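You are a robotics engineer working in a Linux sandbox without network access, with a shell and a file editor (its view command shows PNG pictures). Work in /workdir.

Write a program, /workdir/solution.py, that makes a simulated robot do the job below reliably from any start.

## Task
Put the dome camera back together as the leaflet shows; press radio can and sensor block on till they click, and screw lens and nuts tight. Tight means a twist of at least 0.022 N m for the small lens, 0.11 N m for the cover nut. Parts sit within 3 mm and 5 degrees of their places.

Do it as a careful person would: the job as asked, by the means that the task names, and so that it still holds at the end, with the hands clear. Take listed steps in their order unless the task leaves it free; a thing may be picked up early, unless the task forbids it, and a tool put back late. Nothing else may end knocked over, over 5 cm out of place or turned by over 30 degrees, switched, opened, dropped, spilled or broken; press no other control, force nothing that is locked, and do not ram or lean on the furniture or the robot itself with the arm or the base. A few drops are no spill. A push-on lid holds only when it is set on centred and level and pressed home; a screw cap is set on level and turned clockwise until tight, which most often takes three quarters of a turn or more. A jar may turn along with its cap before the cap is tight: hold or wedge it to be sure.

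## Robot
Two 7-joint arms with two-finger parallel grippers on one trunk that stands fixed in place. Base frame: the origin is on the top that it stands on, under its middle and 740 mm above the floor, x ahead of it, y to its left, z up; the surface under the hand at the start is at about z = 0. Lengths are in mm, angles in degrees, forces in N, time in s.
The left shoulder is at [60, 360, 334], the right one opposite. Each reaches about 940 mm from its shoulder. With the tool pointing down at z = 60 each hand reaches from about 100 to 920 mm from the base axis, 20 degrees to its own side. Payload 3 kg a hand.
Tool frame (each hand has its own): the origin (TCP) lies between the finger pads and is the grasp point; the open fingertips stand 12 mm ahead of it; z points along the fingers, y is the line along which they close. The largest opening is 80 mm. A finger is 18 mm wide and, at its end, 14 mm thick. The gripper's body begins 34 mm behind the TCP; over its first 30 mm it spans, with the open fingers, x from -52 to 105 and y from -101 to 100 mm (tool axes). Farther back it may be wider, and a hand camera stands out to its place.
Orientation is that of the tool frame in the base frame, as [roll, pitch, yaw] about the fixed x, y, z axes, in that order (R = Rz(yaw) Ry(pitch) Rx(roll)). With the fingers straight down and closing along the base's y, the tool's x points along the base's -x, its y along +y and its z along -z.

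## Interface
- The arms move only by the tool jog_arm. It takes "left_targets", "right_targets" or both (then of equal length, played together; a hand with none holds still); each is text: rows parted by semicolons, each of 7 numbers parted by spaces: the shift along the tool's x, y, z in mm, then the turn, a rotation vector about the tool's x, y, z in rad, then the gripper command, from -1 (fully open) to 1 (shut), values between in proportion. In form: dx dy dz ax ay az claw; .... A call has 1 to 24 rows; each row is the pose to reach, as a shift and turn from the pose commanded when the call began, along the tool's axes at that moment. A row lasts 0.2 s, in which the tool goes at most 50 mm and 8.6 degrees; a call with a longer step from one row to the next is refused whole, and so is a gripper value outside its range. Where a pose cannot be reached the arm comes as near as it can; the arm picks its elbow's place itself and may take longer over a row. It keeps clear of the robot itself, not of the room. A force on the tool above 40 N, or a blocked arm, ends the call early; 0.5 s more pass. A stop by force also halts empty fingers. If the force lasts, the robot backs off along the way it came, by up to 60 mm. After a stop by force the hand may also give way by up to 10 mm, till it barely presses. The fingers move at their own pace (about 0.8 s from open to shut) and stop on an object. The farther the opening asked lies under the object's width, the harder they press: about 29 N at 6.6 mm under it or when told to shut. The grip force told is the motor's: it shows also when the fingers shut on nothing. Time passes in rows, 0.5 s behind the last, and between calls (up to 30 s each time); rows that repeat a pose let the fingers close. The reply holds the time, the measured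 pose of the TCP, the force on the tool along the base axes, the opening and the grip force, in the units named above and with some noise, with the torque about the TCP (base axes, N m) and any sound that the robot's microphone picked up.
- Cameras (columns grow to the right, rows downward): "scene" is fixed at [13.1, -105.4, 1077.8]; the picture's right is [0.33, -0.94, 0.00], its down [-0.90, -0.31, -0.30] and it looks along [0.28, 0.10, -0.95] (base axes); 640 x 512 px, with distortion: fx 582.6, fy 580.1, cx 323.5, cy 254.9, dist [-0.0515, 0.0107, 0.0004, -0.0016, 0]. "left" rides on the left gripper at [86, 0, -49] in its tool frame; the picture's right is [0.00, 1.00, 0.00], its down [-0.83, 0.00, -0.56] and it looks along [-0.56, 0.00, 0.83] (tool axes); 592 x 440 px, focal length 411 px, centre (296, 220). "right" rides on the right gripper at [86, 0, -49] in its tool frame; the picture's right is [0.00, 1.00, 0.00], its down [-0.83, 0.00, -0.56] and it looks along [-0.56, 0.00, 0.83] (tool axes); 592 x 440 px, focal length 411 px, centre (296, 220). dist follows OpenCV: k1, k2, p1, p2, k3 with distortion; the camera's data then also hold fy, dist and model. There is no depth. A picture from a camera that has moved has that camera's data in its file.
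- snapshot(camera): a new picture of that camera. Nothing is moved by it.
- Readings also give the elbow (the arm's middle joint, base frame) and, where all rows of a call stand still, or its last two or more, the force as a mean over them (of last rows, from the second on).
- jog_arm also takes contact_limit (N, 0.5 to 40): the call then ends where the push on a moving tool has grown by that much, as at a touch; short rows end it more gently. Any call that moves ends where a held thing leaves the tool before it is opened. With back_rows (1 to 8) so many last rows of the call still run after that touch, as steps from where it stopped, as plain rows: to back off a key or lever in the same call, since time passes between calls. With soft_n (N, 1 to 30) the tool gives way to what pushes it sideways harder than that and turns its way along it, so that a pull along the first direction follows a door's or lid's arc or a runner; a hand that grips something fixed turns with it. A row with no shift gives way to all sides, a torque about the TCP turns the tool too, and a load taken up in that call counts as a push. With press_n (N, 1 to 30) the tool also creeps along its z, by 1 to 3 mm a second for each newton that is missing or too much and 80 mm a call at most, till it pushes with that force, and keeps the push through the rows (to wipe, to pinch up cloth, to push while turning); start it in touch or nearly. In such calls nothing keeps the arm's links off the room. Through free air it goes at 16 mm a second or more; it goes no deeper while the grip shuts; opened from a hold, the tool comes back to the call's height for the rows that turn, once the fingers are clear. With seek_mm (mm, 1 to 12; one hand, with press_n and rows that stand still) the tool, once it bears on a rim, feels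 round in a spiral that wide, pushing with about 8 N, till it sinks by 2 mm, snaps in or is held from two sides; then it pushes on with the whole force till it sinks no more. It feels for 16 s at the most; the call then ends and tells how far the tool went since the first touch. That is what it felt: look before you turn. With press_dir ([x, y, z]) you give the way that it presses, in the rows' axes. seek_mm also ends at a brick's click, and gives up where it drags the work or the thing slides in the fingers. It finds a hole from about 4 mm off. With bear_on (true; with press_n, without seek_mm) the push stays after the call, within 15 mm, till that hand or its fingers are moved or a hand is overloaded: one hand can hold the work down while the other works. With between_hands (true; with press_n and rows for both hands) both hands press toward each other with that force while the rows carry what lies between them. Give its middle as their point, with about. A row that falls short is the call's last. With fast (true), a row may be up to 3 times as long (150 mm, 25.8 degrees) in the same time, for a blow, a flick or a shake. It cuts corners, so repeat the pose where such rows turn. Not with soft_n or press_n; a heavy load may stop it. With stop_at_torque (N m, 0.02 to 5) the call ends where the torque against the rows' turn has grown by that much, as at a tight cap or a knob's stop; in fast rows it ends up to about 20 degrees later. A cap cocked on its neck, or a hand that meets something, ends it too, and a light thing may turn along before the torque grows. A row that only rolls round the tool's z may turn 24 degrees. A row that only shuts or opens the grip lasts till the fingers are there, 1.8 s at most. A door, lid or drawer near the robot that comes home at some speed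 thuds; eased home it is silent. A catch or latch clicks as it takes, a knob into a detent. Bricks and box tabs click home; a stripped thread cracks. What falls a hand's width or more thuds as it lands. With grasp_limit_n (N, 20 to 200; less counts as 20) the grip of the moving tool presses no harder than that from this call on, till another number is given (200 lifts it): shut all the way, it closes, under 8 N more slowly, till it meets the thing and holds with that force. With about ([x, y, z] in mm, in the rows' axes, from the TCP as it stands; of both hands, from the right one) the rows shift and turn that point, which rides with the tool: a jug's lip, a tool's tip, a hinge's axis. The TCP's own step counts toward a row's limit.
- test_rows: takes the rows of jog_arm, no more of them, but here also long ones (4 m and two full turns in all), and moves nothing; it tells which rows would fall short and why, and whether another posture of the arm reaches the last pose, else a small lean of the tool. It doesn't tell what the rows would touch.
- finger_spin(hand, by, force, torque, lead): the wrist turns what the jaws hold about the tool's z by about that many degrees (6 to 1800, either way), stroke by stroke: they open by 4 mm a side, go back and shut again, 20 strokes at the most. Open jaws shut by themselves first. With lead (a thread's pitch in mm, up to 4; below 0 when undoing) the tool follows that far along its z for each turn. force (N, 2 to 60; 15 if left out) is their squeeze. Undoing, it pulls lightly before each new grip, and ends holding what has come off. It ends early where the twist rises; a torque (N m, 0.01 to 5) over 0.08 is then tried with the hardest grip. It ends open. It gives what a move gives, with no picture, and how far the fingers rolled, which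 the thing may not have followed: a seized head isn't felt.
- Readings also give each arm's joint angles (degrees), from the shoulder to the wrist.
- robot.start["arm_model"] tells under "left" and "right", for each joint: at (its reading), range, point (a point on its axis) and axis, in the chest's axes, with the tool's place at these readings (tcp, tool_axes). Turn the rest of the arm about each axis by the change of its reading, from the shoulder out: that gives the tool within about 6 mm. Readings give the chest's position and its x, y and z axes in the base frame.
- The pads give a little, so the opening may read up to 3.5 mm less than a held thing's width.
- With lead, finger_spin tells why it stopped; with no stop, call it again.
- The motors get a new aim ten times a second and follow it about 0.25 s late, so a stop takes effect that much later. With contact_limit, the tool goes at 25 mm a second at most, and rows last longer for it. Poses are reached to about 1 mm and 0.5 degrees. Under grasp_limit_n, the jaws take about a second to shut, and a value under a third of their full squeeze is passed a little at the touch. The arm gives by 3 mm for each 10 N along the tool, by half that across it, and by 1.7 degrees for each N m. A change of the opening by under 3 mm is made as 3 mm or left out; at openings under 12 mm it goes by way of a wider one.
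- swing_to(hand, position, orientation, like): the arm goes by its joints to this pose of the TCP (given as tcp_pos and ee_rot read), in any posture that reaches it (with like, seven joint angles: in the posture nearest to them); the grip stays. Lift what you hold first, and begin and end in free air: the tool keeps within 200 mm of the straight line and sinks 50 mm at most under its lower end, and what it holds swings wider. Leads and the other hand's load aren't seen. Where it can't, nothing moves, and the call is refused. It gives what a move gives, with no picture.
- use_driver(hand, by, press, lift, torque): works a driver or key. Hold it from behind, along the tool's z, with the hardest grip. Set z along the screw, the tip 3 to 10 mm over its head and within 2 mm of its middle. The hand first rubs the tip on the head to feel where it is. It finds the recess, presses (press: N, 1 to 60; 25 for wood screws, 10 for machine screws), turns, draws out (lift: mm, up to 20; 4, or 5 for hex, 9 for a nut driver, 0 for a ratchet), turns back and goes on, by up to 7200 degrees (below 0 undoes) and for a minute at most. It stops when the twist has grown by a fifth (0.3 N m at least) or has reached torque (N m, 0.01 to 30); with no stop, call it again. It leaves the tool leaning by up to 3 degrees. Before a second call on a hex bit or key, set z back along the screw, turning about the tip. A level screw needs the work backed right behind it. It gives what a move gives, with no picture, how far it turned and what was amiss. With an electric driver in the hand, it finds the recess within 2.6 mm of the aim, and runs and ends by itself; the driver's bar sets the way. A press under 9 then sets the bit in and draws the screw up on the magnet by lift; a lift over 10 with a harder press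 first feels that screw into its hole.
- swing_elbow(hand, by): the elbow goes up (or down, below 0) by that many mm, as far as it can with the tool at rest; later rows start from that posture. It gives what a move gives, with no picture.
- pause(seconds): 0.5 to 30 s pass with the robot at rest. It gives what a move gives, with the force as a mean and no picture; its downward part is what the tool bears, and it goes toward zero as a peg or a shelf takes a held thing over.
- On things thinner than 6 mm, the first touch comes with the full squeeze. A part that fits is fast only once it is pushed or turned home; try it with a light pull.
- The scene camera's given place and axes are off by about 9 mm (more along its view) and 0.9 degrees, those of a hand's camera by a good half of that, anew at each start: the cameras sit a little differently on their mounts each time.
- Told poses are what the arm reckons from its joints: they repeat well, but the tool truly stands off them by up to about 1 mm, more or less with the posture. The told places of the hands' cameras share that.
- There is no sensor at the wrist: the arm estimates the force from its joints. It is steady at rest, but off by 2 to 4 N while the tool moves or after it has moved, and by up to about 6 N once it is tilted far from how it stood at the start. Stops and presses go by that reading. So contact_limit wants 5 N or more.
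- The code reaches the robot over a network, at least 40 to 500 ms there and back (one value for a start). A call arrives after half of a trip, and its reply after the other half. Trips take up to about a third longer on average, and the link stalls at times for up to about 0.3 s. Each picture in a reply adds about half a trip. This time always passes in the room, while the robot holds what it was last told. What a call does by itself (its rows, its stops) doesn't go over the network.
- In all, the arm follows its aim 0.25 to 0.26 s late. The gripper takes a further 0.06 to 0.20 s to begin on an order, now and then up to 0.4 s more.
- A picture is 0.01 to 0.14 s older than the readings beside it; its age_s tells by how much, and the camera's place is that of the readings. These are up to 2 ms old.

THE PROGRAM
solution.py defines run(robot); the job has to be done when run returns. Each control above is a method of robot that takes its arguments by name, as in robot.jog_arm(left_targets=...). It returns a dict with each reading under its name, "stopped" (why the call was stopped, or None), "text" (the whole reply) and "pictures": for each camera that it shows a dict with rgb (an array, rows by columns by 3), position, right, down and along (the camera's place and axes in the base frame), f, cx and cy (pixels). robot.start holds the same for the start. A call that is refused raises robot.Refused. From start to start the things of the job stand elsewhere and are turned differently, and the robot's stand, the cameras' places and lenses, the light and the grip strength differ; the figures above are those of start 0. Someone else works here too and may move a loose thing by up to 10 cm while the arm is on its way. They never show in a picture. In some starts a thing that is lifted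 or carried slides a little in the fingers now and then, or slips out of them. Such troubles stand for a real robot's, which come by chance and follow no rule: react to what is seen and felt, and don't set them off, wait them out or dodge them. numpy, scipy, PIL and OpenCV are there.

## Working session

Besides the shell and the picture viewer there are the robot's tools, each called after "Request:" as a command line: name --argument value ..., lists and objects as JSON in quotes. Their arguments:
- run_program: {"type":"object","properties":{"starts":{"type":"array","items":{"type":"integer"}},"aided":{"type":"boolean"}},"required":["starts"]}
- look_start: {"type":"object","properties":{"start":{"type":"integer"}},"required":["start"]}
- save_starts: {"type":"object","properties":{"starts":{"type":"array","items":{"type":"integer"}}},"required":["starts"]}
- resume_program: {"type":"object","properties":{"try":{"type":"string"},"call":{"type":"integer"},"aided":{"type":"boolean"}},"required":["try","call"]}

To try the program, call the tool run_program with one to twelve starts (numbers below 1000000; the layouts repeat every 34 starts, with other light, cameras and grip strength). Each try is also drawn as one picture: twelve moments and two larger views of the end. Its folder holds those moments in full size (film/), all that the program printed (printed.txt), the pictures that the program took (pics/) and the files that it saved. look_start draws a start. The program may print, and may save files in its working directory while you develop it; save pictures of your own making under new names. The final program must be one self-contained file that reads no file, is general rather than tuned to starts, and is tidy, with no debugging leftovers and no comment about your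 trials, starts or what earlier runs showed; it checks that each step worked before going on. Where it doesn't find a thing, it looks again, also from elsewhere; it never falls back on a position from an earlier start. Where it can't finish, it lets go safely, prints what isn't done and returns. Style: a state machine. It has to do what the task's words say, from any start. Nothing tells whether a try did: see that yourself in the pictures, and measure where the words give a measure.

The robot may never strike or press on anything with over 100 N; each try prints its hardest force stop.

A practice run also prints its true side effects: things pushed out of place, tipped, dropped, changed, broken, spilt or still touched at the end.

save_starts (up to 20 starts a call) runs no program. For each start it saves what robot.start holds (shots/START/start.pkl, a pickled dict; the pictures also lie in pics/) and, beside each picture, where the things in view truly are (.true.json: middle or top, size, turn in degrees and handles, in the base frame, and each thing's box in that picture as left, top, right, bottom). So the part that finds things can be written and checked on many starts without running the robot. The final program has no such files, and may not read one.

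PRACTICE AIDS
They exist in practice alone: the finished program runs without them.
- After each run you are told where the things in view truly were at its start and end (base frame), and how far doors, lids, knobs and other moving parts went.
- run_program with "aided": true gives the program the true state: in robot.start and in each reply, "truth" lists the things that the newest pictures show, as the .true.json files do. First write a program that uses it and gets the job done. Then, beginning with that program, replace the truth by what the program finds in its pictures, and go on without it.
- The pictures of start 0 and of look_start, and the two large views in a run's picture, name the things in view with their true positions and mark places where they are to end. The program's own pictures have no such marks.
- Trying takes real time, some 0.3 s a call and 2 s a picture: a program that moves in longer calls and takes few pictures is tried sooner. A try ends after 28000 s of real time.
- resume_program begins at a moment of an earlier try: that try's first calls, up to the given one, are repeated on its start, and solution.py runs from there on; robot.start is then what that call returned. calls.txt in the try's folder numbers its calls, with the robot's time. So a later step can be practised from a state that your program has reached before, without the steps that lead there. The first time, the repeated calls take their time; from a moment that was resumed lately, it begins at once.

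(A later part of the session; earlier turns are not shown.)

```bash
cd /workdir; cat > summ.py <<'E'
import json,pickle,numpy as np
from PIL import Image
for s in range(34):
    d=json.load(open(f'shots/{s}/pics/000_scene.true.json'))
    st=pickle.load(open(f'shots/{s}/start.pkl','rb'))
    key=[k for k in d if isinstance(d[k],list)][0]
    print('==',s,st['left_tcp_pos'],st['right_tcp_pos'],st['pictures']['scene']['position'],st['pictures']['scene']['along'],st['pictures']['scene']['f'],st['pictures']['left']['f'], st['pictures']['left'].get('dist'))
    print('   '+'; '.join(f"{x['name'].split()[-1]} {x['centre'][0]:.0f},{x['centre'][1]:.0f},{x['centre'][2]:.0f} y{x['yaw']:.0f}"+(f" T{x['tilt']}" if x['tilt'] else '') for x in d[key]))
E
python3 summ.py
```

```text
== 0 [446.2, 343.1, 335.7] [639.1, -220.8, 331.7] [  13.1 -105.4 1077.8] [ 0.285   0.0993 -0.9534] 582.6 411.4 None
   board 230,241,17 y-82 T10; block 184,299,12 y-134 T23; loudspeaker 429,120,14 y-167; spacer 302,171,18 y96; spacer 167,206,10 y-107; spacer 211,405,18 y-118; mainboard 339,300,20 y-90; ring 245,-90,18 y-90; hood 323,-125,13 y-152; liner 385,-100,20 y-90; bubble 470,-100,27 y-90; cover 419,-295,30 y45; can 501,24,14 y-3; block 487,196,19 y-16; lens 397,387,17 y159; nut 127,-86,7 y-65
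== 1 [580.8, -11.6, 271.5] [405.1, -535.8, 276.8] [ -79.1   52.9 1454.6] [ 0.2178 -0.1167 -0.969 ] 648.0 411.4 None
   board 281,-15,15 y-42; block 195,84,14 y-162; loudspeaker 444,-151,14 y-47; spacer 183,-147,10 y-170; spacer 154,71,10 y-160; spacer 291,213,18 y43; mainboard 339,100,20 y-90; ring 245,-290,18 y-90; hood 310,-399,13 y-122; liner 385,-300,20 y-90; bubble 466,-291,27 y-100; cover 462,-500,30 y119; can 367,-27,14 y-124; block 471,63,19 y-63; lens 337,211,17 y-22; nut 149,-246,7 y-133
== 2 [498.4, 157.8, 348.1] [532.0, -367.3, 353.8] [  35.9  -32.  1086.6] [ 0.1728 -0.0172 -0.9848] 518.4 411.4 None
   board 194,274,15 y49; block 184,-163,12 y-139 T24; loudspeaker 488,-45,14 y150; spacer 174,218,6 y91 T90; spacer 225,108,18 y59; spacer 263,316,18 y-93; mainboard 339,200,20 y-90; ring 245,-190,18 y-90; hood 353,-316,13 y116; liner 450,15,20 y-90; bubble 348,-216,27 y83; cover 313,-454,30 y76; can 410,-99,14 y-56; block 483,107,19 y65; lens 374,320,17 y9; nut 145,-142,7 y2
== 3 [491.4, 246.6, 307.5] [633.0, -154.4, 284.5] [ 109.3  -29.2 1036.9] [ 0.1707  0.0472 -0.9842] 552.2 411.4 None
   board 170,234,7 y85; block 251,210,14 y-21; loudspeaker 413,141,14 y-58; spacer 216,251,18 y-11; spacer 199,80,18 y175; spacer 195,358,18 y-54; mainboard 339,300,20 y-90; ring 245,-90,18 y-90; hood 313,-66,13 y-16; liner 377,-107,20 y-2; bubble 470,-100,27 y-90; cover 387,-255,30 y11; can 504,97,14 y162; block 436,41,19 y-12; lens 490,306,17 y117; nut 86,-194,7 y-64
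== 4 [582.4, 139.7, 336.9] [485.8, -270.3, 335.5] [ -99.6 -155.6 1101.2] [ 0.397   0.1751 -0.901 ] 577.9 411.4 None
   board 198,98,15 y-173; block 180,-167,10 y172 T36; loudspeaker 412,6,14 y2; spacer 249,191,18 y-175; spacer 117,196,10 y151; spacer 294,330,18 y-114; mainboard 339,200,20 y-90; ring 245,-190,18 y-90; hood 310,-190,13 y-90; liner 385,-200,20 y-90; bubble 471,-143,27 y-123; cover 420,-414,30 y160; can 463,-10,14 y-137; block 459,138,19 y100; lens 430,188,17 y27; nut 273,-280,15 y42
== 5 [532.5, -42.3, 254.3] [437.1, -487.4, 343.2] [ -22.4  -91.4 1062.9] [ 0.2501  0.0118 -0.9681] 577.7 411.4 None
   board 174,-254,12 y-28 T11; block 194,157,14 y32; loudspeaker 478,19,14 y49; spacer 160,222,10 y36; spacer 228,112,18 y-27; spacer 269,299,18 y-94; mainboard 339,200,20 y-90; ring 245,-190,18 y-90; hood 310,-190,13 y-90; liner 427,-97,20 y80; bubble 470,-200,27 y-90; cover 385,-345,30 y-90; can 403,36,14 y99; block 494,155,19 y-175; lens 448,257,17 y-153; nut 181,-125,10 y-104 T41
== 6 [665.3, 10.3, 314.1] [417.8, -431.3, 355.3] [ -22.6  -46.2 1046.7] [ 0.2714 -0.0672 -0.9601] 551.4 411.4 None
   board 174,-73,12 y-27 T11; block 146,75,6 y-138; loudspeaker 482,36,14 y105; spacer 174,-125,6 y92 T90; spacer 222,75,18 y50; spacer 280,254,18 y-126; mainboard 339,150,20 y-90; ring 245,-240,18 y-90; hood 323,-265,13 y-25; liner 355,17,20 y91; bubble 481,-112,27 y97; cover 457,-423,30 y-12; can 484,-221,14 y87; block 432,-179,19 y-3; lens 478,150,17 y-38; nut 220,-320,15 y85
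== 7 [543.7, 305.9, 251.6] [571.9, -244.5, 286.9] [   3.9   15.1 1128.1] [ 0.1864 -0.0133 -0.9824] 532.9 411.4 None
   board 148,228,7 y-96; block 103,-145,6 y136; loudspeaker 492,71,14 y-124; spacer 294,50,18 y160; spacer 192,283,18 y-144; spacer 221,325,18 y-76; mainboard 339,200,20 y-90; ring 245,-190,18 y-90; hood 329,-227,13 y18; liner 480,-102,20 y-162; bubble 453,-270,27 y14; cover 450,-413,30 y77; can 368,51,14 y-89; block 440,145,19 y-90; lens 453,301,17 y-111; nut 195,-315,15 y59
== 8 [637.5, 243.3, 278.9] [573.7, -253.3, 310.9] [ -52.9  -62.4 1082.4] [ 0.3433  0.0406 -0.9383] 486.7 411.4 None
   board 169,96,7 y-101; block 173,271,6 y-159; loudspeaker 466,48,14 y-135; spacer 191,342,18 y-116; spacer 139,220,10 y3; spacer 243,389,18 y-5; mainboard 339,300,20 y-90; ring 245,-90,18 y-90; hood 319,-184,13 y-18; liner 464,122,20 y-14; bubble 378,-103,27 y103; cover 426,-324,30 y139; can 464,-35,14 y27; block 464,242,19 y-36; lens 488,315,17 y79; nut 172,17,7 y20
== 9 [648.8, 136.7, 300.2] [564.2, -374.2, 260.8] [-82.9 -79.6 999.6] [ 0.4118  0.023  -0.911 ] 469.6 411.4 None
   board 177,70,12 y-71 T13; block 192,-109,14 y81; loudspeaker 465,-115,14 y129; spacer 237,55,18 y-17; spacer 128,134,10 y7; spacer 312,310,18 y26; mainboard 339,200,20 y-90; ring 245,-190,18 y-90; hood 501,-333,13 y44; liner 440,-20,20 y-152; bubble 470,-200,27 y-90; cover 385,-345,30 y-90; can 479,127,14 y-60; block 356,96,19 y-14; lens 493,232,17 y98; nut 197,-217,15 y139
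== 10 [501.7, 398.3, 245.9] [579.7, -59.9, 313.9] [  21.7  -79.8 1090.8] [ 0.2551  0.1758 -0.9508] 593.3 411.4 None
   board 183,250,13 y-127 T15; block 231,304,14 y79; loudspeaker 457,163,14 y-50; spacer 255,213,18 y127; spacer 191,81,18 y58; spacer 231,413,18 y65; mainboard 339,300,20 y-90; ring 245,-90,18 y-90; hood 310,-90,13 y-90; liner 385,-100,20 y-90; bubble 470,-100,27 y-90; cover 403,-295,30 y-56; can 493,250,14 y-49; block 463,14,19 y151; lens 358,387,17 y0; nut 91,-154,7 y67
== 11 [577.0, 237.0, 289.4] [545.9, -140.8, 285.5] [-90.9 -15.  883.3] [ 0.4634 -0.1007 -0.8804] 301.7 411.4 None
   board 157,242,7 y13; block 112,-87,6 y-127; loudspeaker 416,-19,14 y-70; spacer 176,123,6 y-86 T90; spacer 306,167,18 y96; spacer 255,341,18 y42; mainboard 339,250,20 y-90; ring 245,-140,18 y-90; hood 526,-255,10 y-109 T25; liner 385,-150,20 y-90; bubble 470,-150,27 y-90; cover 417,-387,30 y-86; can 473,169,14 y65; block 427,90,19 y-146; lens 490,254,17 y57; nut 101,-235,7 y32
== 12 [522.5, 74.7, 320.2] [504.7, -327.5, 355.4] [-142.9 -176.8 1081.3] [ 0.3648  0.0727 -0.9283] 507.3 411.4 None
   board 105,-112,7 y-167; block 153,219,14 y71; loudspeaker 435,157,14 y-146; spacer 121,-34,10 y17; spacer 149,169,18 y174; spacer 210,266,18 y-74; mainboard 289,250,20 y-90; ring 195,-140,18 y-90; hood 267,-163,13 y-176; liner 335,-150,20 y-90; bubble 376,-66,27 y102; cover 411,-352,30 y59; can 355,-6,14 y94; block 440,63,19 y12; lens 418,270,17 y-161; nut 181,-185,15 y160
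== 13 [638.5, 220.3, 330.8] [590.9, -297.9, 265.9] [  80.2 -147.6 1125.2] [ 0.1235  0.1683 -0.978 ] 556.0 411.4 None
   board 146,262,7 y-100; block 137,-203,6 y165; loudspeaker 473,-2,14 y-172; spacer 109,141,10 y-51; spacer 178,-16,10 y26; spacer 317,296,18 y-89; mainboard 339,200,20 y-90; ring 245,-190,18 y-90; hood 310,-190,13 y-90; liner 386,-183,20 y0; bubble 347,82,27 y-91; cover 469,-387,30 y58; can 479,68,14 y-72; block 427,-20,19 y-93; lens 494,278,17 y-109; nut 257,-313,15 y19
== 14 [496.1, 259.1, 276.4] [588.9, -247.8, 296.2] [-97.4 -24.9 880.5] [ 0.4062 -0.1621 -0.8993] 299.8 411.4 None
   board 141,165,7 y-124; block 110,87,6 y-42; loudspeaker 415,-89,14 y138; spacer 174,-203,10 y10; spacer 173,-34,10 y-79; spacer 206,250,18 y118; mainboard 339,150,20 y-90; ring 245,-240,18 y-90; hood 317,7,13 y-5; liner 385,-250,20 y-90; bubble 475,-178,27 y96; cover 439,-446,30 y138; can 499,82,14 y-86; block 466,-22,19 y-158; lens 487,171,17 y109; nut 284,-318,15 y164
== 15 [601.6, 159.2, 272.1] [550.8, -242.3, 270.7] [ -83.   -72.3 1074.4] [ 0.3854  0.025  -0.9224] 580.5 411.4 None
   board 169,125,11 y48 T10; block 191,210,14 y-151; loudspeaker 466,33,14 y-41; spacer 258,81,18 y5; spacer 181,288,10 y99; spacer 301,303,18 y-164; mainboard 339,200,20 y-90; ring 245,-190,18 y-90; hood 310,-190,13 y-90; liner 460,-41,20 y-137; bubble 399,-250,27 y-117; cover 426,-417,30 y-159; can 453,-126,14 y-119; block 439,88,19 y-73; lens 363,291,17 y114; nut 228,-293,15 y90
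== 16 [626.7, -15.6, 332.5] [483.4, -467.2, 283.3] [-91.2  -1.1 881.7] [ 0.4531 -0.0065 -0.8914] 269.1 411.4 None
   board 158,-244,7 y-65; block 162,201,6 y113; loudspeaker 467,-38,14 y-179; spacer 15,212,10 y95; mainboard 339,200,20 y-90; ring 245,-190,18 y-90; hood 310,-190,13 y-90; liner 473,33,20 y98; bubble 424,-208,27 y-77; cover 435,-426,30 y4; block 357,75,19 y-15; lens 460,288,17 y104; nut 295,-307,15 y-50; nut 180,-142,9 y-31 T20; nut 212,-326,15 y-112; leaflet 625,-55,133 y-90
== 17 [630.7, 18.3, 312.9] [487.0, -340.6, 292.3] [  -3.   -71.9 1065. ] [ 0.1761 -0.0097 -0.9843] 522.8 411.4 None
   board 129,166,12 y-70 T15; block 98,80,6 y-121; loudspeaker 315,30,14 y-90; spacer 95,-250,10 y-86; spacer 188,53,18 y115; spacer 241,257,18 y-135; mainboard 289,150,20 y-90; ring 195,-240,18 y-90; hood 444,-365,13 y9; liner 410,-164,20 y-120; bubble 409,-56,27 y-28; cover 306,-408,30 y90; can 423,9,14 y-107; block 428,99,19 y173; lens 426,198,17 y-34; nut 127,-170,10 y85 T90
== 18 [518.1, 173.6, 342.3] [530.1, -230.9, 329.6] [ -69.5  -53.9 1077.7] [ 0.2918  0.0022 -0.9565] 580.5 411.4 None
   board 159,231,7 y0; block 166,324,6 y173; loudspeaker 444,111,14 y108; spacer 158,-116,10 y149; spacer 235,103,18 y145; spacer 250,261,18 y-6; mainboard 339,250,20 y-90; ring 245,-140,18 y-90; hood 317,-186,13 y117; liner 385,-150,20 y-90; bubble 469,-180,27 y-41; cover 389,-373,30 y-105; can 401,79,14 y156; block 431,-34,19 y-150; lens 444,284,17 y-18; nut 222,-253,15 y-87
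== 19 [606.5, 119.8, 320.4] [481.1, -257.6, 270.3] [ -19.1 -162.4 1079.1] [ 0.224   0.1954 -0.9548] 639.7 411.4 None
   board 177,191,12 y-7 T12; block 173,-94,6 y-28; loudspeaker 382,58,14 y-31; spacer 250,176,18 y6; spacer 170,-19,6 y-86 T90; spacer 250,294,18 y36; mainboard 339,200,20 y-90; ring 245,-190,18 y-90; hood 310,-190,13 y-90; liner 459,-203,20 y97; bubble 467,-85,27 y-73; cover 436,-415,30 y-166; can 337,93,14 y140; block 492,64,19 y-49; lens 440,288,17 y102; nut 191,-147,15 y52
== 20 [555.3, 70.3, 344.2] [442.8, -300.8, 330.3] [  42.5 -127.7 1071. ] [ 0.1529  0.1509 -0.9767] 548.2 411.4 None
   board 177,-69,12 y130 T12; block 136,146,6 y151; loudspeaker 440,42,14 y-2; spacer 55,173,10 y-160; spacer 110,198,10 y-152; spacer 327,280,18 y-134; mainboard 339,200,20 y-90; ring 245,-190,18 y-90; hood 310,-190,13 y-90; liner 415,-208,20 y163; bubble 435,-33,27 y16; cover 372,-374,30 y1; can 497,-49,14 y-160; block 490,41,19 y-70; lens 433,240,17 y92; nut 162,-231,7 y-125
== 21 [518.5, 336.9, 265.0] [632.4, -99.0, 263.8] [  85.7  -15.8 1112.8] [ 0.1788  0.0656 -0.9817] 608.7 411.4 None
   board 181,276,13 y128 T13; block 17,225,6 y24; loudspeaker 479,100,14 y-7; spacer 193,198,18 y-140; spacer 200,88,18 y-108; spacer 295,392,18 y-175; mainboard 339,300,20 y-90; ring 245,-90,18 y-90; hood 318,-126,13 y93; liner 387,-121,20 y-62; bubble 470,-100,27 y-90; cover 444,-320,30 y32; can 354,198,14 y-4; block 469,154,19 y-144; lens 459,382,17 y119; nut 180,-114,9 y106 T19
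== 22 [588.6, 160.4, 276.9] [484.7, -367.1, 254.9] [  -4.3 -147.2 1071.8] [ 0.285   0.1632 -0.9445] 587.3 411.4 None
   board 157,183,7 y-114; block 276,52,14 y-111; loudspeaker 477,94,14 y-92; spacer 176,-122,10 y-117; spacer 201,109,18 y-7; spacer 219,272,18 y-30; mainboard 339,200,20 y-90; ring 245,-190,18 y-90; hood 518,-314,13 y160; liner 385,-200,20 y-90; bubble 466,-139,27 y1; cover 384,-403,30 y21; can 403,88,14 y140; block 443,-48,19 y-45; lens 366,286,17 y30; nut 114,-136,7 y-114
== 23 [629.1, 247.9, 258.2] [462.4, -281.5, 310.1] [  15.5   70.3 1077.4] [ 0.2185 -0.073  -0.9731] 519.4 411.4 None
   board 175,142,11 y-88 T17; block 174,324,9 y-146 T90; loudspeaker 492,-16,14 y-118; spacer 301,61,18 y-160; spacer 171,71,6 y85 T90; spacer 241,272,18 y56; mainboard 339,200,20 y-90; ring 245,-190,18 y-90; hood 310,-190,13 y-90; liner 370,-189,20 y-6; bubble 468,-149,27 y-28; cover 394,-422,30 y-35; can 474,118,14 y-161; block 447,-38,19 y3; lens 369,323,17 y127; nut 267,-281,15 y-179
== 24 [529.3, 392.3, 303.9] [553.8, -84.0, 281.1] [-194.4  212.  1440.7] [ 0.2869 -0.1404 -0.9476] 648.0 411.4 None
   board 101,164,7 y91; block 121,-113,6 y-47; loudspeaker 404,-61,14 y89; spacer 149,151,18 y105; spacer 255,94,18 y129; mainboard 289,250,20 y-90; ring 195,-140,18 y-90; hood 260,-140,13 y-90; liner 404,29,20 y125; bubble 350,-154,27 y-60; cover 427,-336,30 y121; can 405,140,14 y-117; block 330,114,19 y-157; lens 461,257,17 y-153; nut 14,-201,7 y111; nut 123,-10,7 y-154
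== 25 [549.9, 101.2, 348.2] [428.2, -404.5, 320.0] [-113.8   29.9 1402.7] [ 0.2396 -0.1051 -0.9652] 648.0 411.4 None
   board 146,103,7 y-92; block 200,80,14 y-106; loudspeaker 413,-169,14 y-170; spacer 141,12,10 y-155; spacer 192,200,18 y-159; spacer 256,202,18 y151; mainboard 339,100,20 y-90; ring 245,-290,18 y-90; hood 319,-329,13 y1; liner 451,-361,20 y-141; bubble 471,-165,27 y91; cover 350,-537,30 y-177; can 496,28,14 y-30; block 368,-35,19 y31; lens 369,183,17 y-128; nut 200,-342,15 y-55
== 26 [484.9, -4.8, 299.0] [499.9, -468.8, 346.3] [  32.9 -157.6 1114.4] [ 0.1706  0.0723 -0.9827] 589.8 411.4 None
   board 186,184,14 y-46 T15; block 171,-40,9 y6 T90; loudspeaker 429,-78,14 y-112; spacer 271,-1,18 y-164; spacer 182,-80,10 y27; spacer 256,212,18 y-72; mainboard 339,100,20 y-90; ring 245,-290,18 y-90; hood 310,-290,13 y-90; liner 337,-29,20 y-97; bubble 435,-148,27 y-70; cover 401,-480,30 y-52; can 492,4,14 y55; block 400,-24,19 y16; lens 432,179,17 y-178; nut 201,-354,15 y-93
== 27 [502.6, 128.1, 328.1] [472.8, -224.4, 324.7] [ -64.4  104.3 1031. ] [ 0.2912 -0.1031 -0.9511] 502.2 411.4 None
   board 181,226,13 y52 T13; block 195,91,14 y77; loudspeaker 452,-86,14 y-92; spacer 147,-156,10 y-37; spacer 162,143,10 y18; spacer 221,288,18 y59; mainboard 339,200,20 y-90; ring 245,-190,18 y-90; hood 497,-334,13 y-50; liner 385,-200,20 y-90; bubble 470,-200,27 y-90; cover 385,-345,30 y-90; can 478,40,14 y165; block 416,95,19 y95; lens 411,308,17 y150; nut 248,-297,15 y162
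== 28 [596.8, 200.7, 340.3] [513.7, -397.6, 275.3] [  49.2  -55.1 1094.9] [ 0.1404 -0.0068 -0.9901] 510.4 411.4 None
   board 166,90,11 y-130 T9; block 281,96,14 y24; loudspeaker 437,-96,14 y44; spacer 196,145,18 y-23; spacer 160,227,10 y-6; spacer 233,294,18 y-145; mainboard 339,200,20 y-90; ring 245,-190,18 y-90; hood 524,-318,11 y133 T33; liner 354,-256,20 y-154; bubble 470,-200,27 y-90; cover 378,-417,30 y133; can 461,-46,14 y-46; block 387,54,19 y112; lens 502,166,17 y72; nut 292,49,15 y17
== 29 [628.6, 294.0, 262.3] [558.4, -158.1, 268.5] [ -76.2 -149.8 1029.5] [ 0.3819  0.2306 -0.895 ] 511.4 411.4 None
   board 167,195,11 y56 T10; block 192,362,14 y18; loudspeaker 440,10,14 y114; spacer 250,236,18 y11; spacer 171,5,10 y27; spacer 234,338,18 y-178; mainboard 339,250,20 y-90; ring 245,-140,18 y-90; hood 327,-155,13 y-104; liner 385,-150,20 y-90; bubble 470,-150,27 y-90; cover 429,-325,30 y81; can 501,206,14 y-10; block 425,-39,19 y-9; lens 502,293,17 y11; nut 281,-202,15 y-63
== 30 [553.6, 15.9, 286.0] [495.0, -454.3, 284.1] [  27.9 -219.3 1145.6] [ 0.1907  0.1649 -0.9677] 648.0 411.4 None
   board 131,-34,12 y75 T17; block 141,64,14 y141; loudspeaker 398,111,14 y-49; spacer 19,81,10 y53; spacer 4,159,10 y-169; spacer 219,260,18 y-104; mainboard 289,150,20 y-90; ring 195,-240,18 y-90; hood 278,-315,13 y-125; liner 335,-250,20 y-90; bubble 420,-250,27 y-90; cover 378,-475,30 y-175; can 416,-54,14 y161; block 370,-92,19 y-160; lens 452,206,17 y16; nut 55,-193,7 y139
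== 31 [515.5, 110.3, 340.3] [485.5, -262.0, 331.9] [  37.   -53.4 1102.3] [ 0.1875  0.0035 -0.9823] 579.0 411.4 None
   board 167,238,11 y59 T10; block 174,299,6 y-97; loudspeaker 461,22,14 y-177; spacer 175,147,6 y94 T90; spacer 194,52,18 y19; spacer 235,272,18 y10; mainboard 339,200,20 y-90; ring 245,-190,18 y-90; hood 310,-190,13 y-90; liner 375,-217,20 y167; bubble 470,-228,27 y-2; cover 391,-408,30 y171; can 451,-144,14 y-12; block 464,142,19 y159; lens 499,219,17 y-44; nut 201,-305,15 y64
== 32 [556.9, -63.0, 322.7] [469.9, -480.5, 287.7] [  15.   -66.3 1099.5] [ 0.1709 -0.026  -0.9849] 489.8 411.4 None
   board 146,138,7 y-78; block 179,-287,11 y97 T19; loudspeaker 337,1,14 y113; spacer 238,-19,18 y52; spacer 157,9,10 y-7; spacer 212,229,18 y-74; mainboard 339,100,20 y-90; ring 245,-290,18 y-90; hood 310,-290,13 y-90; liner 451,-151,20 y-86; bubble 436,-267,27 y-69; cover 335,-538,30 y-124; can 399,-38,14 y78; block 479,-14,19 y-143; lens 435,207,17 y95; nut 192,-326,15 y-67
== 33 [601.5, 354.4, 348.2] [568.8, -119.7, 351.1] [  72.  -127.9 1113.9] [ 0.1725  0.2154 -0.9612] 558.2 411.4 None
   board 178,207,12 y174 T13; block 251,247,14 y-171; loudspeaker 425,4,14 y72; spacer 194,271,18 y-157; spacer 198,133,18 y-105; spacer 214,423,18 y9; mainboard 339,300,20 y-90; ring 245,-90,18 y-90; hood 310,-90,13 y-90; liner 383,-113,20 y-131; bubble 470,-100,27 y-90; cover 359,-337,30 y-120; can 507,243,14 y-69; block 458,178,19 y-128; lens 490,335,17 y53; nut 181,-13,9 y41 T20
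```

```bash
cd /workdir; grep -l leaflet shots/*/pics/*.true.json; python3 -c "
import json,glob
names={}
for f in glob.glob('shots/*/pics/*.true.json'):
    d=json.load(open(f))
    for k,v in d.items():
        if isinstance(v,list):
            for x in v:
                if x['name'] not in names: names[x['name']]=x; print(k,f,x)
"
python3 - <<'E'
from PIL import Image
import pickle
ims=[Image.fromarray(pickle.load(open(f'/workdir/shots/{s}/start.pkl','rb'))['pictures']['scene']['rgb']) for s in [2,5,11,16,24,30]]
W=Image.new('RGB',(640*3,512*2))
for i,im in enumerate(ims):
    print(im.size); W.paste(im,((i%3)*640,(i//3)*512))
W.save('/workdir/pics/m.png')
E
```

```text
shots/16/pics/000_left.true.json
shots/16/pics/000_right.true.json
shots/16/pics/000_scene.true.json
things shots/3/pics/000_scene.true.json {'name': 'power board', 'centre': [170.0, 234.0, 7.0], 'size': [48.0, 30.0, 13.0], 'yaw': 85.0, 'tilt': 0, 'foot_top_z': [0.0, 14.0], 'box': [180, 278, 209, 302]}
things shots/3/pics/000_scene.true.json {'name': 'desiccant block', 'centre': [251.0, 210.0, 14.0], 'size': [18.0, 30.0, 12.0], 'yaw': -21.0, 'tilt': 0, 'foot_top_z': [8.0, 20.0], 'box': [209, 243, 229, 260]}
things shots/3/pics/000_scene.true.json {'name': 'small loudspeaker', 'centre': [413.0, 141.0, 14.0], 'size': [27.0, 27.0, 12.0], 'yaw': -58.0, 'tilt': 0, 'foot_top_z': [8.0, 20.0], 'box': [271, 174, 286, 189]}
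things shots/3/pics/000_scene.true.json {'name': 'brass spacer', 'centre': [216.0, 251.0, 18.0], 'size': [13.0, 13.0, 20.0], 'yaw': -11.0, 'tilt': 0, 'foot_top_z': [8.0, 28.0], 'box': [187, 259, 197, 267]}
things shots/3/pics/000_scene.true.json {'name': 'camera mainboard', 'centre': [339.0, 300.0, 20.0], 'size': [114.0, 118.0, 11.0], 'yaw': -90.0, 'tilt': 0, 'foot_top_z': [15.0, 26.0], 'box': [152, 167, 213, 228]}
things shots/3/pics/000_scene.true.json {'name': 'infrared ring', 'centre': [245.0, -90.0, 18.0], 'size': [42.0, 42.0, 6.0], 'yaw': -90.0, 'tilt': 0, 'foot_top_z': [15.0, 21.0], 'box': [362, 286, 384, 308]}
things shots/3/pics/000_scene.true.json {'name': 'lens hood', 'centre': [313.0, -66.0, 13.0], 'size': [28.0, 28.0, 9.0], 'yaw': -16.0, 'tilt': 0, 'foot_top_z': [8.0, 17.0], 'box': [362, 252, 378, 267]}
things shots/3/pics/000_scene.true.json {'name': 'black liner', 'centre': [377.0, -107.0, 20.0], 'size': [58.0, 58.0, 23.0], 'yaw': -2.0, 'tilt': 0, 'foot_top_z': [8.0, 31.0], 'box': [383, 217, 415, 248]}
things shots/3/pics/000_scene.true.json {'name': 'clear bubble', 'centre': [470.0, -100.0, 27.0], 'size': [60.0, 60.0, 39.0], 'yaw': -90.0, 'tilt': 0, 'foot_top_z': [8.0, 47.0], 'box': [392, 171, 422, 203]}
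things shots/3/pics/000_scene.true.json {'name': 'dome cover', 'centre': [387.0, -255.0, 30.0], 'size': [156.0, 156.0, 44.0], 'yaw': 11.0, 'tilt': 0, 'foot_top_z': [8.0, 52.0], 'box': [435, 204, 523, 290]}
things shots/3/pics/000_scene.true.json {'name': 'radio can', 'centre': [504.0, 97.0, 14.0], 'size': [18.0, 12.0, 13.0], 'yaw': 162.0, 'tilt': 0, 'foot_top_z': [8.0, 21.0], 'box': [308, 139, 318, 151]}
things shots/3/pics/000_scene.true.json {'name': 'sensor block', 'centre': [436.0, 41.0, 19.0], 'size': [28.0, 28.0, 21.0], 'yaw': -12.0, 'tilt': 0, 'foot_top_z': [8.0, 29.0], 'box': [322, 174, 342, 194]}
things shots/3/pics/000_scene.true.json {'name': 'small lens', 'centre': [490.0, 306.0, 17.0], 'size': [18.0, 18.0, 18.0], 'yaw': 117.0, 'tilt': 0, 'foot_top_z': [8.0, 26.0], 'box': [204, 119, 215, 130]}
things shots/3/pics/000_scene.true.json {'name': 'cover nut', 'centre': [86.0, -194.0, 7.0], 'size': [20.0, 19.0, 14.0], 'yaw': -64.0, 'tilt': 0, 'foot_top_z': [0.0, 14.0], 'box': [401, 391, 412, 403]}
things shots/16/pics/000_scene.true.json {'name': 'dome camera leaflet', 'centre': [625.0, -55.0, 133.0], 'size': [420.0, 193.0, 265.0], 'yaw': -90.0, 'tilt': 0, 'foot_top_z': [0.0, 265.0], 'box': [277, 131, 404, 214]}
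(640, 512)
(640, 512)
(640, 512)
(640, 512)
(640, 512)
(640, 512)
```

View /workdir/pics/m.png

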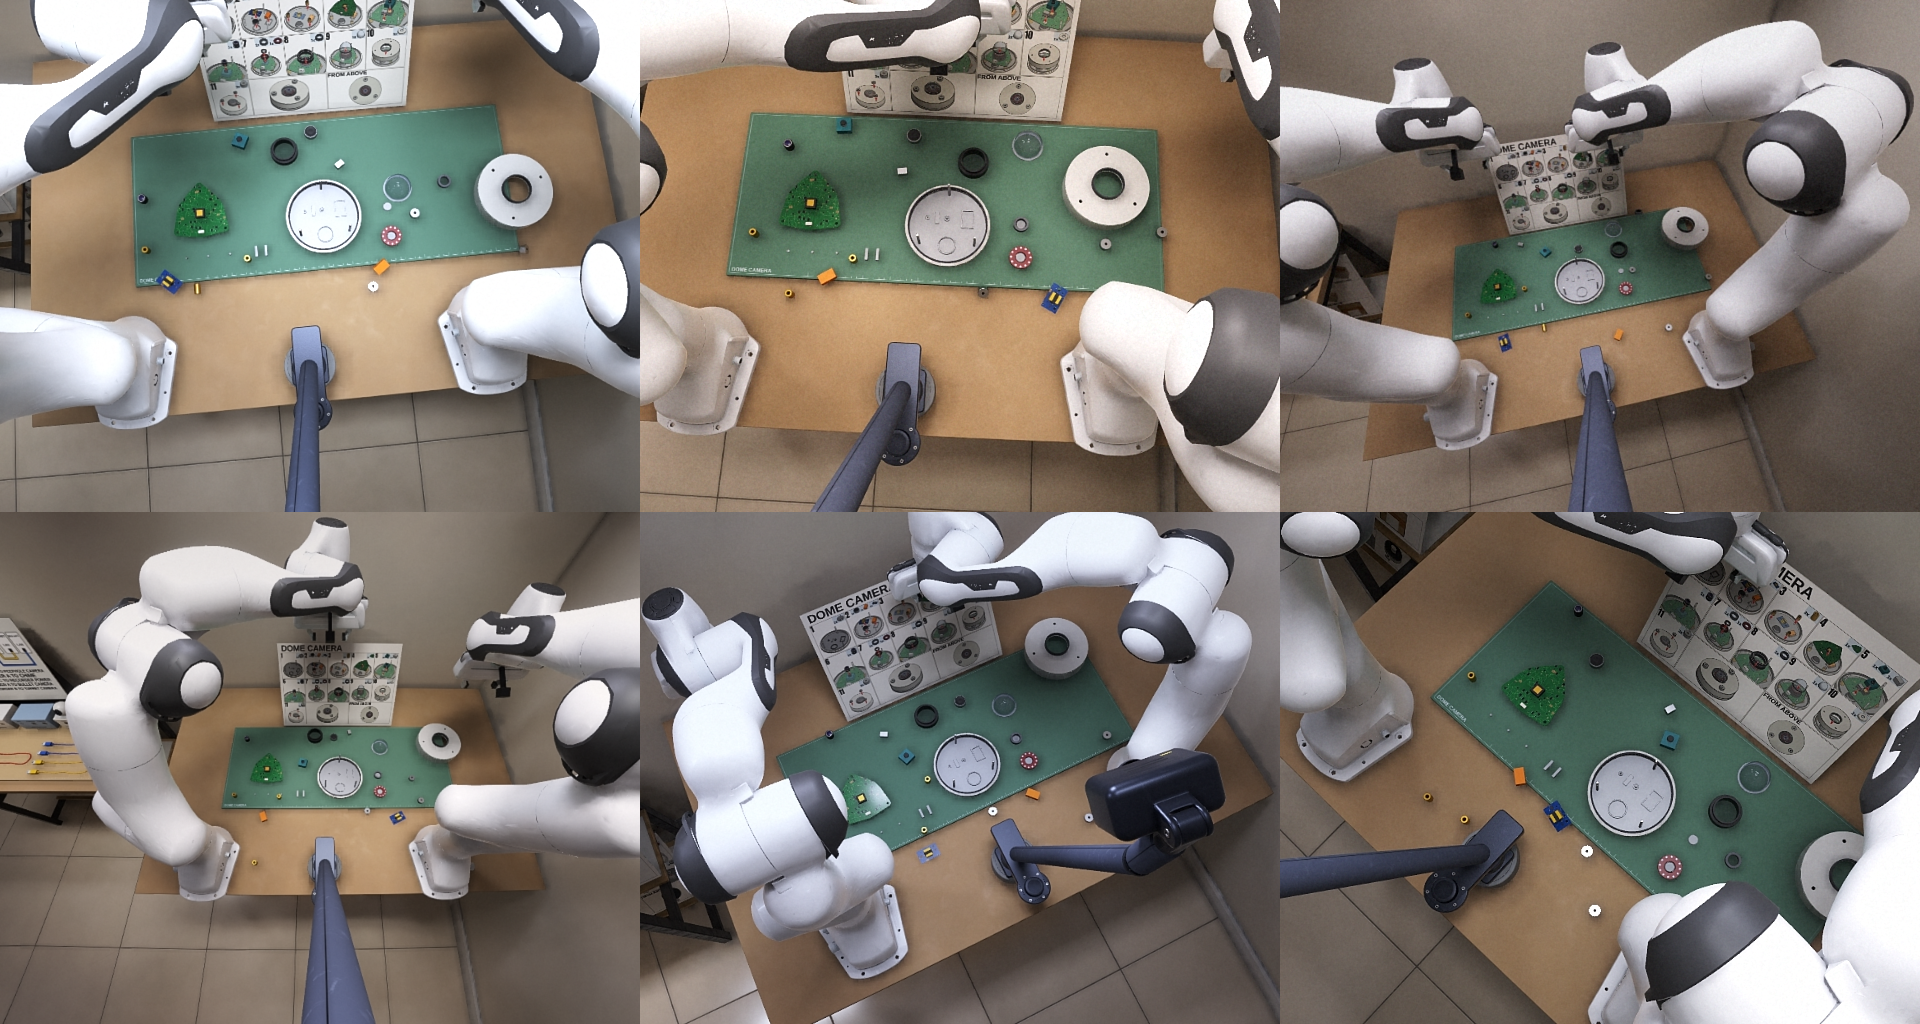

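```bash
mkdir -p /workdir/dev; cd /workdir/dev; cat > lib0.py <<'E'
import math, pickle
import numpy as np, cv2
from scipy.spatial.transform import Rotation as Rot

def rpy(r): return Rot.from_euler('xyz', r, degrees=True).as_matrix()
def Rz(a): return Rot.from_euler('z', a, degrees=True).as_matrix()
def Ry(a): return Rot.from_euler('y', a, degrees=True).as_matrix()
def Rx(a): return Rot.from_euler('x', a, degrees=True).as_matrix()
DOWN = np.diag([-1., 1., -1.])
CAM = np.array([86., 0., -49.])

class Dev:
    def __init__(s, robot):
        s.r = robot; s.last = robot.start; s.grip = {'left': -1., 'right': -1.}; s.n = 0
    def pose(s, h):
        return np.array(s.last[h + '_tcp_pos'], float), rpy(s.last[h + '_ee_rot'])
    def jog(s, h, rows, **kw):
        txt = '; '.join(' '.join('%.4f' % v for v in r) for r in rows)
        s.last = s.r.jog_arm(**{h + '_targets': txt}, **kw)
        if s.last['stopped']: print('stopped', s.last['stopped'])
        return s.last
    def move(s, h, p, R=None, grip=None, step=40., **kw):
        if grip is not None: s.grip[h] = grip
        for _ in range(5):
            p0, R0 = s.pose(h)
            if R is None: R = R0
            d = R0.T @ (np.array(p, float) - p0); a = Rot.from_matrix(R0.T @ R).as_rotvec()
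            n = max(1, int(math.ceil(max(np.linalg.norm(d) / step, np.degrees(np.linalg.norm(a)) / 8.))))
            rows = [list(d * (i + 1) / n) + list(a * (i + 1) / n) + [s.grip[h]] for i in range(min(n, 24))]
            s.jog(h, rows, **kw)
            if n <= 24 or s.last['stopped']: break
        return s.last
    def look(s, h, target, dist, R, name=None):
        along = R @ np.array([-0.5624, 0, 0.8269])
        s.move(h, np.array(target) - along * dist - R @ CAM, R)
        return s.snap(h, name)
    def snap(s, h, name=None):
        r = s.r.snapshot(camera=h)
        pic = r['pictures'][h]
        if name:
            d = {k: v for k, v in r.items() if k != 'pictures'}; d['pic'] = pic
            pickle.dump(d, open(name + '.pkl', 'wb'))
        return pic
E
cat > e1.py <<'E'
def run(robot):
    d = Dev(robot)
    R = Ry(-26) @ DOWN
    print(R)
    r = d.move('right', [450, -400, 330], DOWN)
    print(r.keys(), r['pictures'].keys()); print(r['text'])
    d.move('left', [400, 200, 330], DOWN)
    def face(s): return np.array([528 + s * 0.5, 0, s * 0.866])
    d.look('left', face(150) + [0, 45, 0], 330, R, 'all')
    for j, s in enumerate([215, 135, 55]):
        ys = [185, 105, 25, -55, -105]
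        if j % 2: ys = ys[::-1]
        for y in ys:
            r = d.look('left', face(s + 10) + [0, y, 0], 135, R, f'l{j}_{y}')
            print(d.last['left_tcp_pos'], d.last['left_ee_rot'], d.last['left_joint angles'], d.last['clock'])
    d.move('left', [400, 200, 330], DOWN)
E
cat lib0.py e1.py > ../solution.py
```

```text
(no output)
```

Request:
run_program --starts '[0]' --aided true

```text
start 0: the program ran to its end; ended at 36 s after 35 calls; force stops 0; side effects: none; picture: runs/004_start0/film.png
truly, at the start (base frame, mm): power board middle [230.0, 241.0, 17.0], turned -82.0 degrees; desiccant block middle [184.0, 299.0, 12.0], turned -134.0 degrees; small loudspeaker middle [429.0, 120.0, 14.0], turned -167.0 degrees; brass spacer middle [302.0, 171.0, 18.0], turned 96.0 degrees; brass spacer middle [167.0, 206.0, 10.0], turned -107.0 degrees; brass spacer middle [211.0, 405.0, 18.0], turned -118.0 degrees; camera mainboard middle [339.0, 300.0, 20.0], turned -90.0 degrees; infrared ring middle [245.0, -90.0, 18.0], turned -90.0 degrees; lens hood middle [323.0, -125.0, 13.0], turned -152.0 degrees; black liner middle [385.0, -100.0, 20.0], turned -90.0 degrees; clear bubble middle [470.0, -100.0, 27.0], turned -90.0 degrees; dome cover middle [419.0, -295.0, 30.0], turned 45.0 degrees; radio can middle [501.0, 24.0, 14.0], turned -3.0 degrees; sensor block middle [487.0, 196.0, 19.0], turned -16.0 degrees; small lens middle [397.0, 387.0, 17.0], turned 159.0 degrees; cover nut middle [127.0, -86.0, 7.0], turned -65.0 degrees
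truly, at the end (base frame, mm): power board middle [230.0, 241.0, 17.0], turned -82.0 degrees; desiccant block middle [184.0, 299.0, 12.0], turned -134.0 degrees; small loudspeaker middle [429.0, 120.0, 14.0], turned -167.0 degrees; brass spacer middle [302.0, 171.0, 18.0], turned 96.0 degrees; brass spacer middle [167.0, 206.0, 10.0], turned -107.0 degrees; brass spacer middle [211.0, 405.0, 18.0], turned -118.0 degrees; camera mainboard middle [339.0, 300.0, 20.0], turned -90.0 degrees; infrared ring middle [245.0, -90.0, 18.0], turned -90.0 degrees; lens hood middle [323.0, -125.0, 13.0], turned -152.0 degrees; black liner middle [385.0, -100.0, 20.0], turned -90.0 degrees; clear bubble middle [470.0, -100.0, 27.0], turned -90.0 degrees; dome cover middle [419.0, -295.0, 30.0], turned 45.0 degrees; radio can middle [501.0, 24.0, 14.0], turned -3.0 degrees; sensor block middle [487.0, 196.0, 19.0], turned -16.0 degrees; small lens middle [397.0, 387.0, 17.0], turned 159.0 degrees; cover nut middle [127.0, -86.0, 7.0], turned -65.0 degrees
'left_finger_gap', 'left_gripper_force', 'left_joint angles', 'left_elbow', 'right_tcp_pos', 'right_ee_rot', 'right_wrist_force', 'right_torque', 'right_finger_gap', 'right_gripper_force', 'right_joint angles', 'right_elbow', "right joints allow a turn about the tool's z of", 'chest position', 'chest axes', 'truth', 'pictures']) dict_keys([])
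clock: 2.0
left_tcp_pos: [446.2, 343.2, 335.7]
left_ee_rot: [179.9, 0.1, 179.9]
left_wrist_force: [0.2, 0.0, 0.0]
left_torque: [-0.11, 0.06, -0.12]
left_finger_gap: 79.9
left_gripper_force: 0.1
left_joint angles: [1.5, -28.7, 1.0, 146.8, 0.4, 61.8, 2.0]
left_elbow: [-19.1, 361.1, 651.1]
right_tcp_pos: [449.5, -399.6, 329.6]
right_ee_rot: [179.8, 0.2, 180.0]
right_wrist_force: [1.0, -1.4, 0.0]
right_torque: [0.11, 0.05, 0.01]
right_finger_gap: 79.9
right_gripper_force: 0.0
right_joint angles: [-0.4, -27.5, -5.1, 146.7, -2.5, 60.6, -3.7]
right_elbow: [-13.0, -367.1, 652.0]
right joints allow a turn about the tool's z of: [170.0, -250.0]
chest position: [-0.1, 0.2, 333.9]
chest axes: [[1.0, -0.0001, 0.0], [0.0001, 1.0, 0.0], [0.0, 0.0, 1.0]]
[622.7, 183.1, 256.9] [-179.6, 26.3, -179.9] [-16.7, 5.9, 33.1, 132.7, -30.7, 19.2, 42.7] 8.5
[621.6, 106.7, 254.9] [179.7, 26.0, 179.6] [-8.4, 11.1, 33.0, 125.6, -39.2, 25.7, 55.3] 10.8
[623.0, 24.5, 255.8] [180.0, 26.0, -179.9] [-1.2, 18.6, 34.8, 115.5, -45.2, 33.7, 65.1] 12.4
[622.2, -54.2, 255.5] [179.9, 25.9, -179.9] [8.4, 26.4, 33.7, 104.1, -47.9, 41.5, 70.4] 13.8
[621.6, -105.6, 255.3] [-180.0, 25.9, -179.9] [14.7, 32.1, 32.8, 95.4, -49.0, 46.3, 72.2] 15.4
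[581.6, -104.8, 186.5] [-179.8, 26.1, 179.7] [16.4, 33.2, 30.7, 103.5, -56.8, 39.7, 82.5] 17.0
[582.5, -56.8, 186.7] [-179.9, 26.0, -179.9] [12.0, 28.1, 30.0, 111.1, -56.4, 35.2, 81.6] 19.2
[582.2, 25.1, 185.9] [-179.8, 26.1, -179.9] [4.8, 20.3, 28.2, 122.6, -56.3, 26.5, 78.3] 20.9
[582.0, 105.9, 186.6] [-179.9, 26.1, -179.9] [-2.1, 14.0, 25.8, 131.6, -55.3, 18.7, 72.2] 22.4
[582.3, 184.3, 186.4] [179.6, 26.0, 179.7] [-8.6, 9.6, 23.0, 138.2, -53.1, 12.3, 63.3] 23.8
[541.5, 185.1, 117.3] [179.9, 26.1, -180.0] [-3.9, 16.4, 16.6, 138.0, -87.8, 9.6, 96.6] 25.6
[542.0, 105.0, 116.6] [179.9, 26.0, -180.0] [2.2, 20.0, 21.3, 133.1, -79.3, 16.5, 96.1] 27.4
[543.2, 26.5, 117.8] [-179.9, 25.6, -179.9] [8.1, 25.2, 25.0, 125.6, -72.0, 23.5, 94.7] 29.7
[541.3, -55.2, 117.0] [179.8, 25.9, -179.8] [14.2, 32.2, 28.4, 115.3, -68.9, 32.1, 95.7] 31.4
[542.3, -105.1, 117.4] [-179.6, 26.1, 179.8] [18.6, 37.0, 29.0, 107.8, -67.1, 35.8, 94.7] 32.8
```

```bash
cd /workdir; ls -R runs/004_start0 | head -80; cat runs/004_start0/calls.txt | cut -c1-200 | head; head -c 1500 runs/004_start0/printed.txt
```

```text
runs/004_start0:
all.pkl
calls.txt
film
film.png
l0_-105.pkl
l0_-55.pkl
l0_105.pkl
l0_185.pkl
l0_25.pkl
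l1_-105.pkl
l1_-55.pkl
l1_105.pkl
l1_185.pkl
l1_25.pkl
l2_-105.pkl
l2_-55.pkl
l2_105.pkl
l2_185.pkl
l2_25.pkl
pics
printed.txt
solution.py

runs/004_start0/film:
00_0s.png
01_5s.png
02_5s.png
03_11s.png
04_17s.png
05_17s.png
06_22s.png
07_22s.png
08_27s.png
09_33s.png
10_33s.png
11_36s.png

runs/004_start0/pics:
000_left.json
000_left.png
000_right.json
000_right.png
000_scene.json
000_scene.png
005_left.json
005_left.png
007_left.json
007_left.png
010_left.json
010_left.png
012_left.json
012_left.png
014_left.json
014_left.png
016_left.json
016_left.png
019_left.json
019_left.png
021_left.json
021_left.png
023_left.json
023_left.png
026_left.json
026_left.png
028_left.json
028_left.png
030_left.json
030_left.png
033_left.json
033_left.png
035_left.json
035_left.png
037_left.json
037_left.png
040_left.json
040_left.png
1 2.0 s jog_arm
2 3.6 s jog_arm
3 5.3 s jog_arm
4 5.5 s snapshot
5 8.5 s jog_arm
6 8.7 s snapshot
7 10.8 s jog_arm
8 11.0 s snapshot
9 12.4 s jog_arm
10 12.6 s snapshot
[[-0.89879405  0.          0.43837115]
 [ 0.          1.          0.        ]
 [-0.43837115  0.         -0.89879405]]
dict_keys(['stopped', 'text', 'clock', 'left_tcp_pos', 'left_ee_rot', 'left_wrist_force', 'left_torque', 'left_finger_gap', 'left_gripper_force', 'left_joint angles', 'left_elbow', 'right_tcp_pos', 'right_ee_rot', 'right_wrist_force', 'right_torque', 'right_finger_gap', 'right_gripper_force', 'right_joint angles', 'right_elbow', "right joints allow a turn about the tool's z of", 'chest position', 'chest axes', 'truth', 'pictures']) dict_keys([])
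clock: 2.0
left_tcp_pos: [446.2, 343.2, 335.7]
left_ee_rot: [179.9, 0.1, 179.9]
left_wrist_force: [0.2, 0.0, 0.0]
left_torque: [-0.11, 0.06, -0.12]
left_finger_gap: 79.9
left_gripper_force: 0.1
left_joint angles: [1.5, -28.7, 1.0, 146.8, 0.4, 61.8, 2.0]
left_elbow: [-19.1, 361.1, 651.1]
right_tcp_pos: [449.5, -399.6, 329.6]
right_ee_rot: [179.8, 0.2, 180.0]
right_wrist_force: [1.0, -1.4, 0.0]
right_torque: [0.11, 0.05, 0.01]
right_finger_gap: 79.9
right_gripper_force: 0.0
right_joint angles: [-0.4, -27.5, -5.1, 146.7, -2.5, 60.6, -3.7]
right_elbow: [-13.0, -367.1, 652.0]
right joints allow a turn about the tool's z of: [170.0, -250.0]
chest position: [-0.1, 0.2, 333.9]
chest axes: [[1.0, -0.0001, 0.0], [0.0001, 1.0, 0.0], [0.0, 0.0, 1.0]]
[622.7, 183.1, 256.9] [-179.6, 26.3, -179.9] [-16.7, 5.9, 33.1, 132.7, -30.7, 19.2, 42.7] 8.5
[621.6, 106.7, 254.9] [179.7, 26.0, 179.6] [-8.4, 11.1, 33.0, 125.6, -39.2, 25.7, 55.3] 1
```

```bash
cd /workdir; python3 - <<'E'
import pickle,numpy as np,cv2
L=lambda n: pickle.load(open(f'runs/004_start0/{n}.pkl','rb'))['pic']['rgb'][::-1,::-1,::-1]
cv2.imwrite('pics/a.png',cv2.resize(L('all'),None,fx=2.5,fy=2.5,interpolation=cv2.INTER_CUBIC))
for j in range(3):
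    ims=[cv2.resize(L(f'l{j}_{y}'),None,fx=1.6,fy=1.6,interpolation=cv2.INTER_CUBIC) for y in [185,105,25,-55,-105]]
    cv2.imwrite(f'pics/r{j}a.png',np.hstack(ims[:2]))
    cv2.imwrite(f'pics/r{j}b.png',np.hstack([ims[2],ims[4]]))
E
```

```text
(no output)
```

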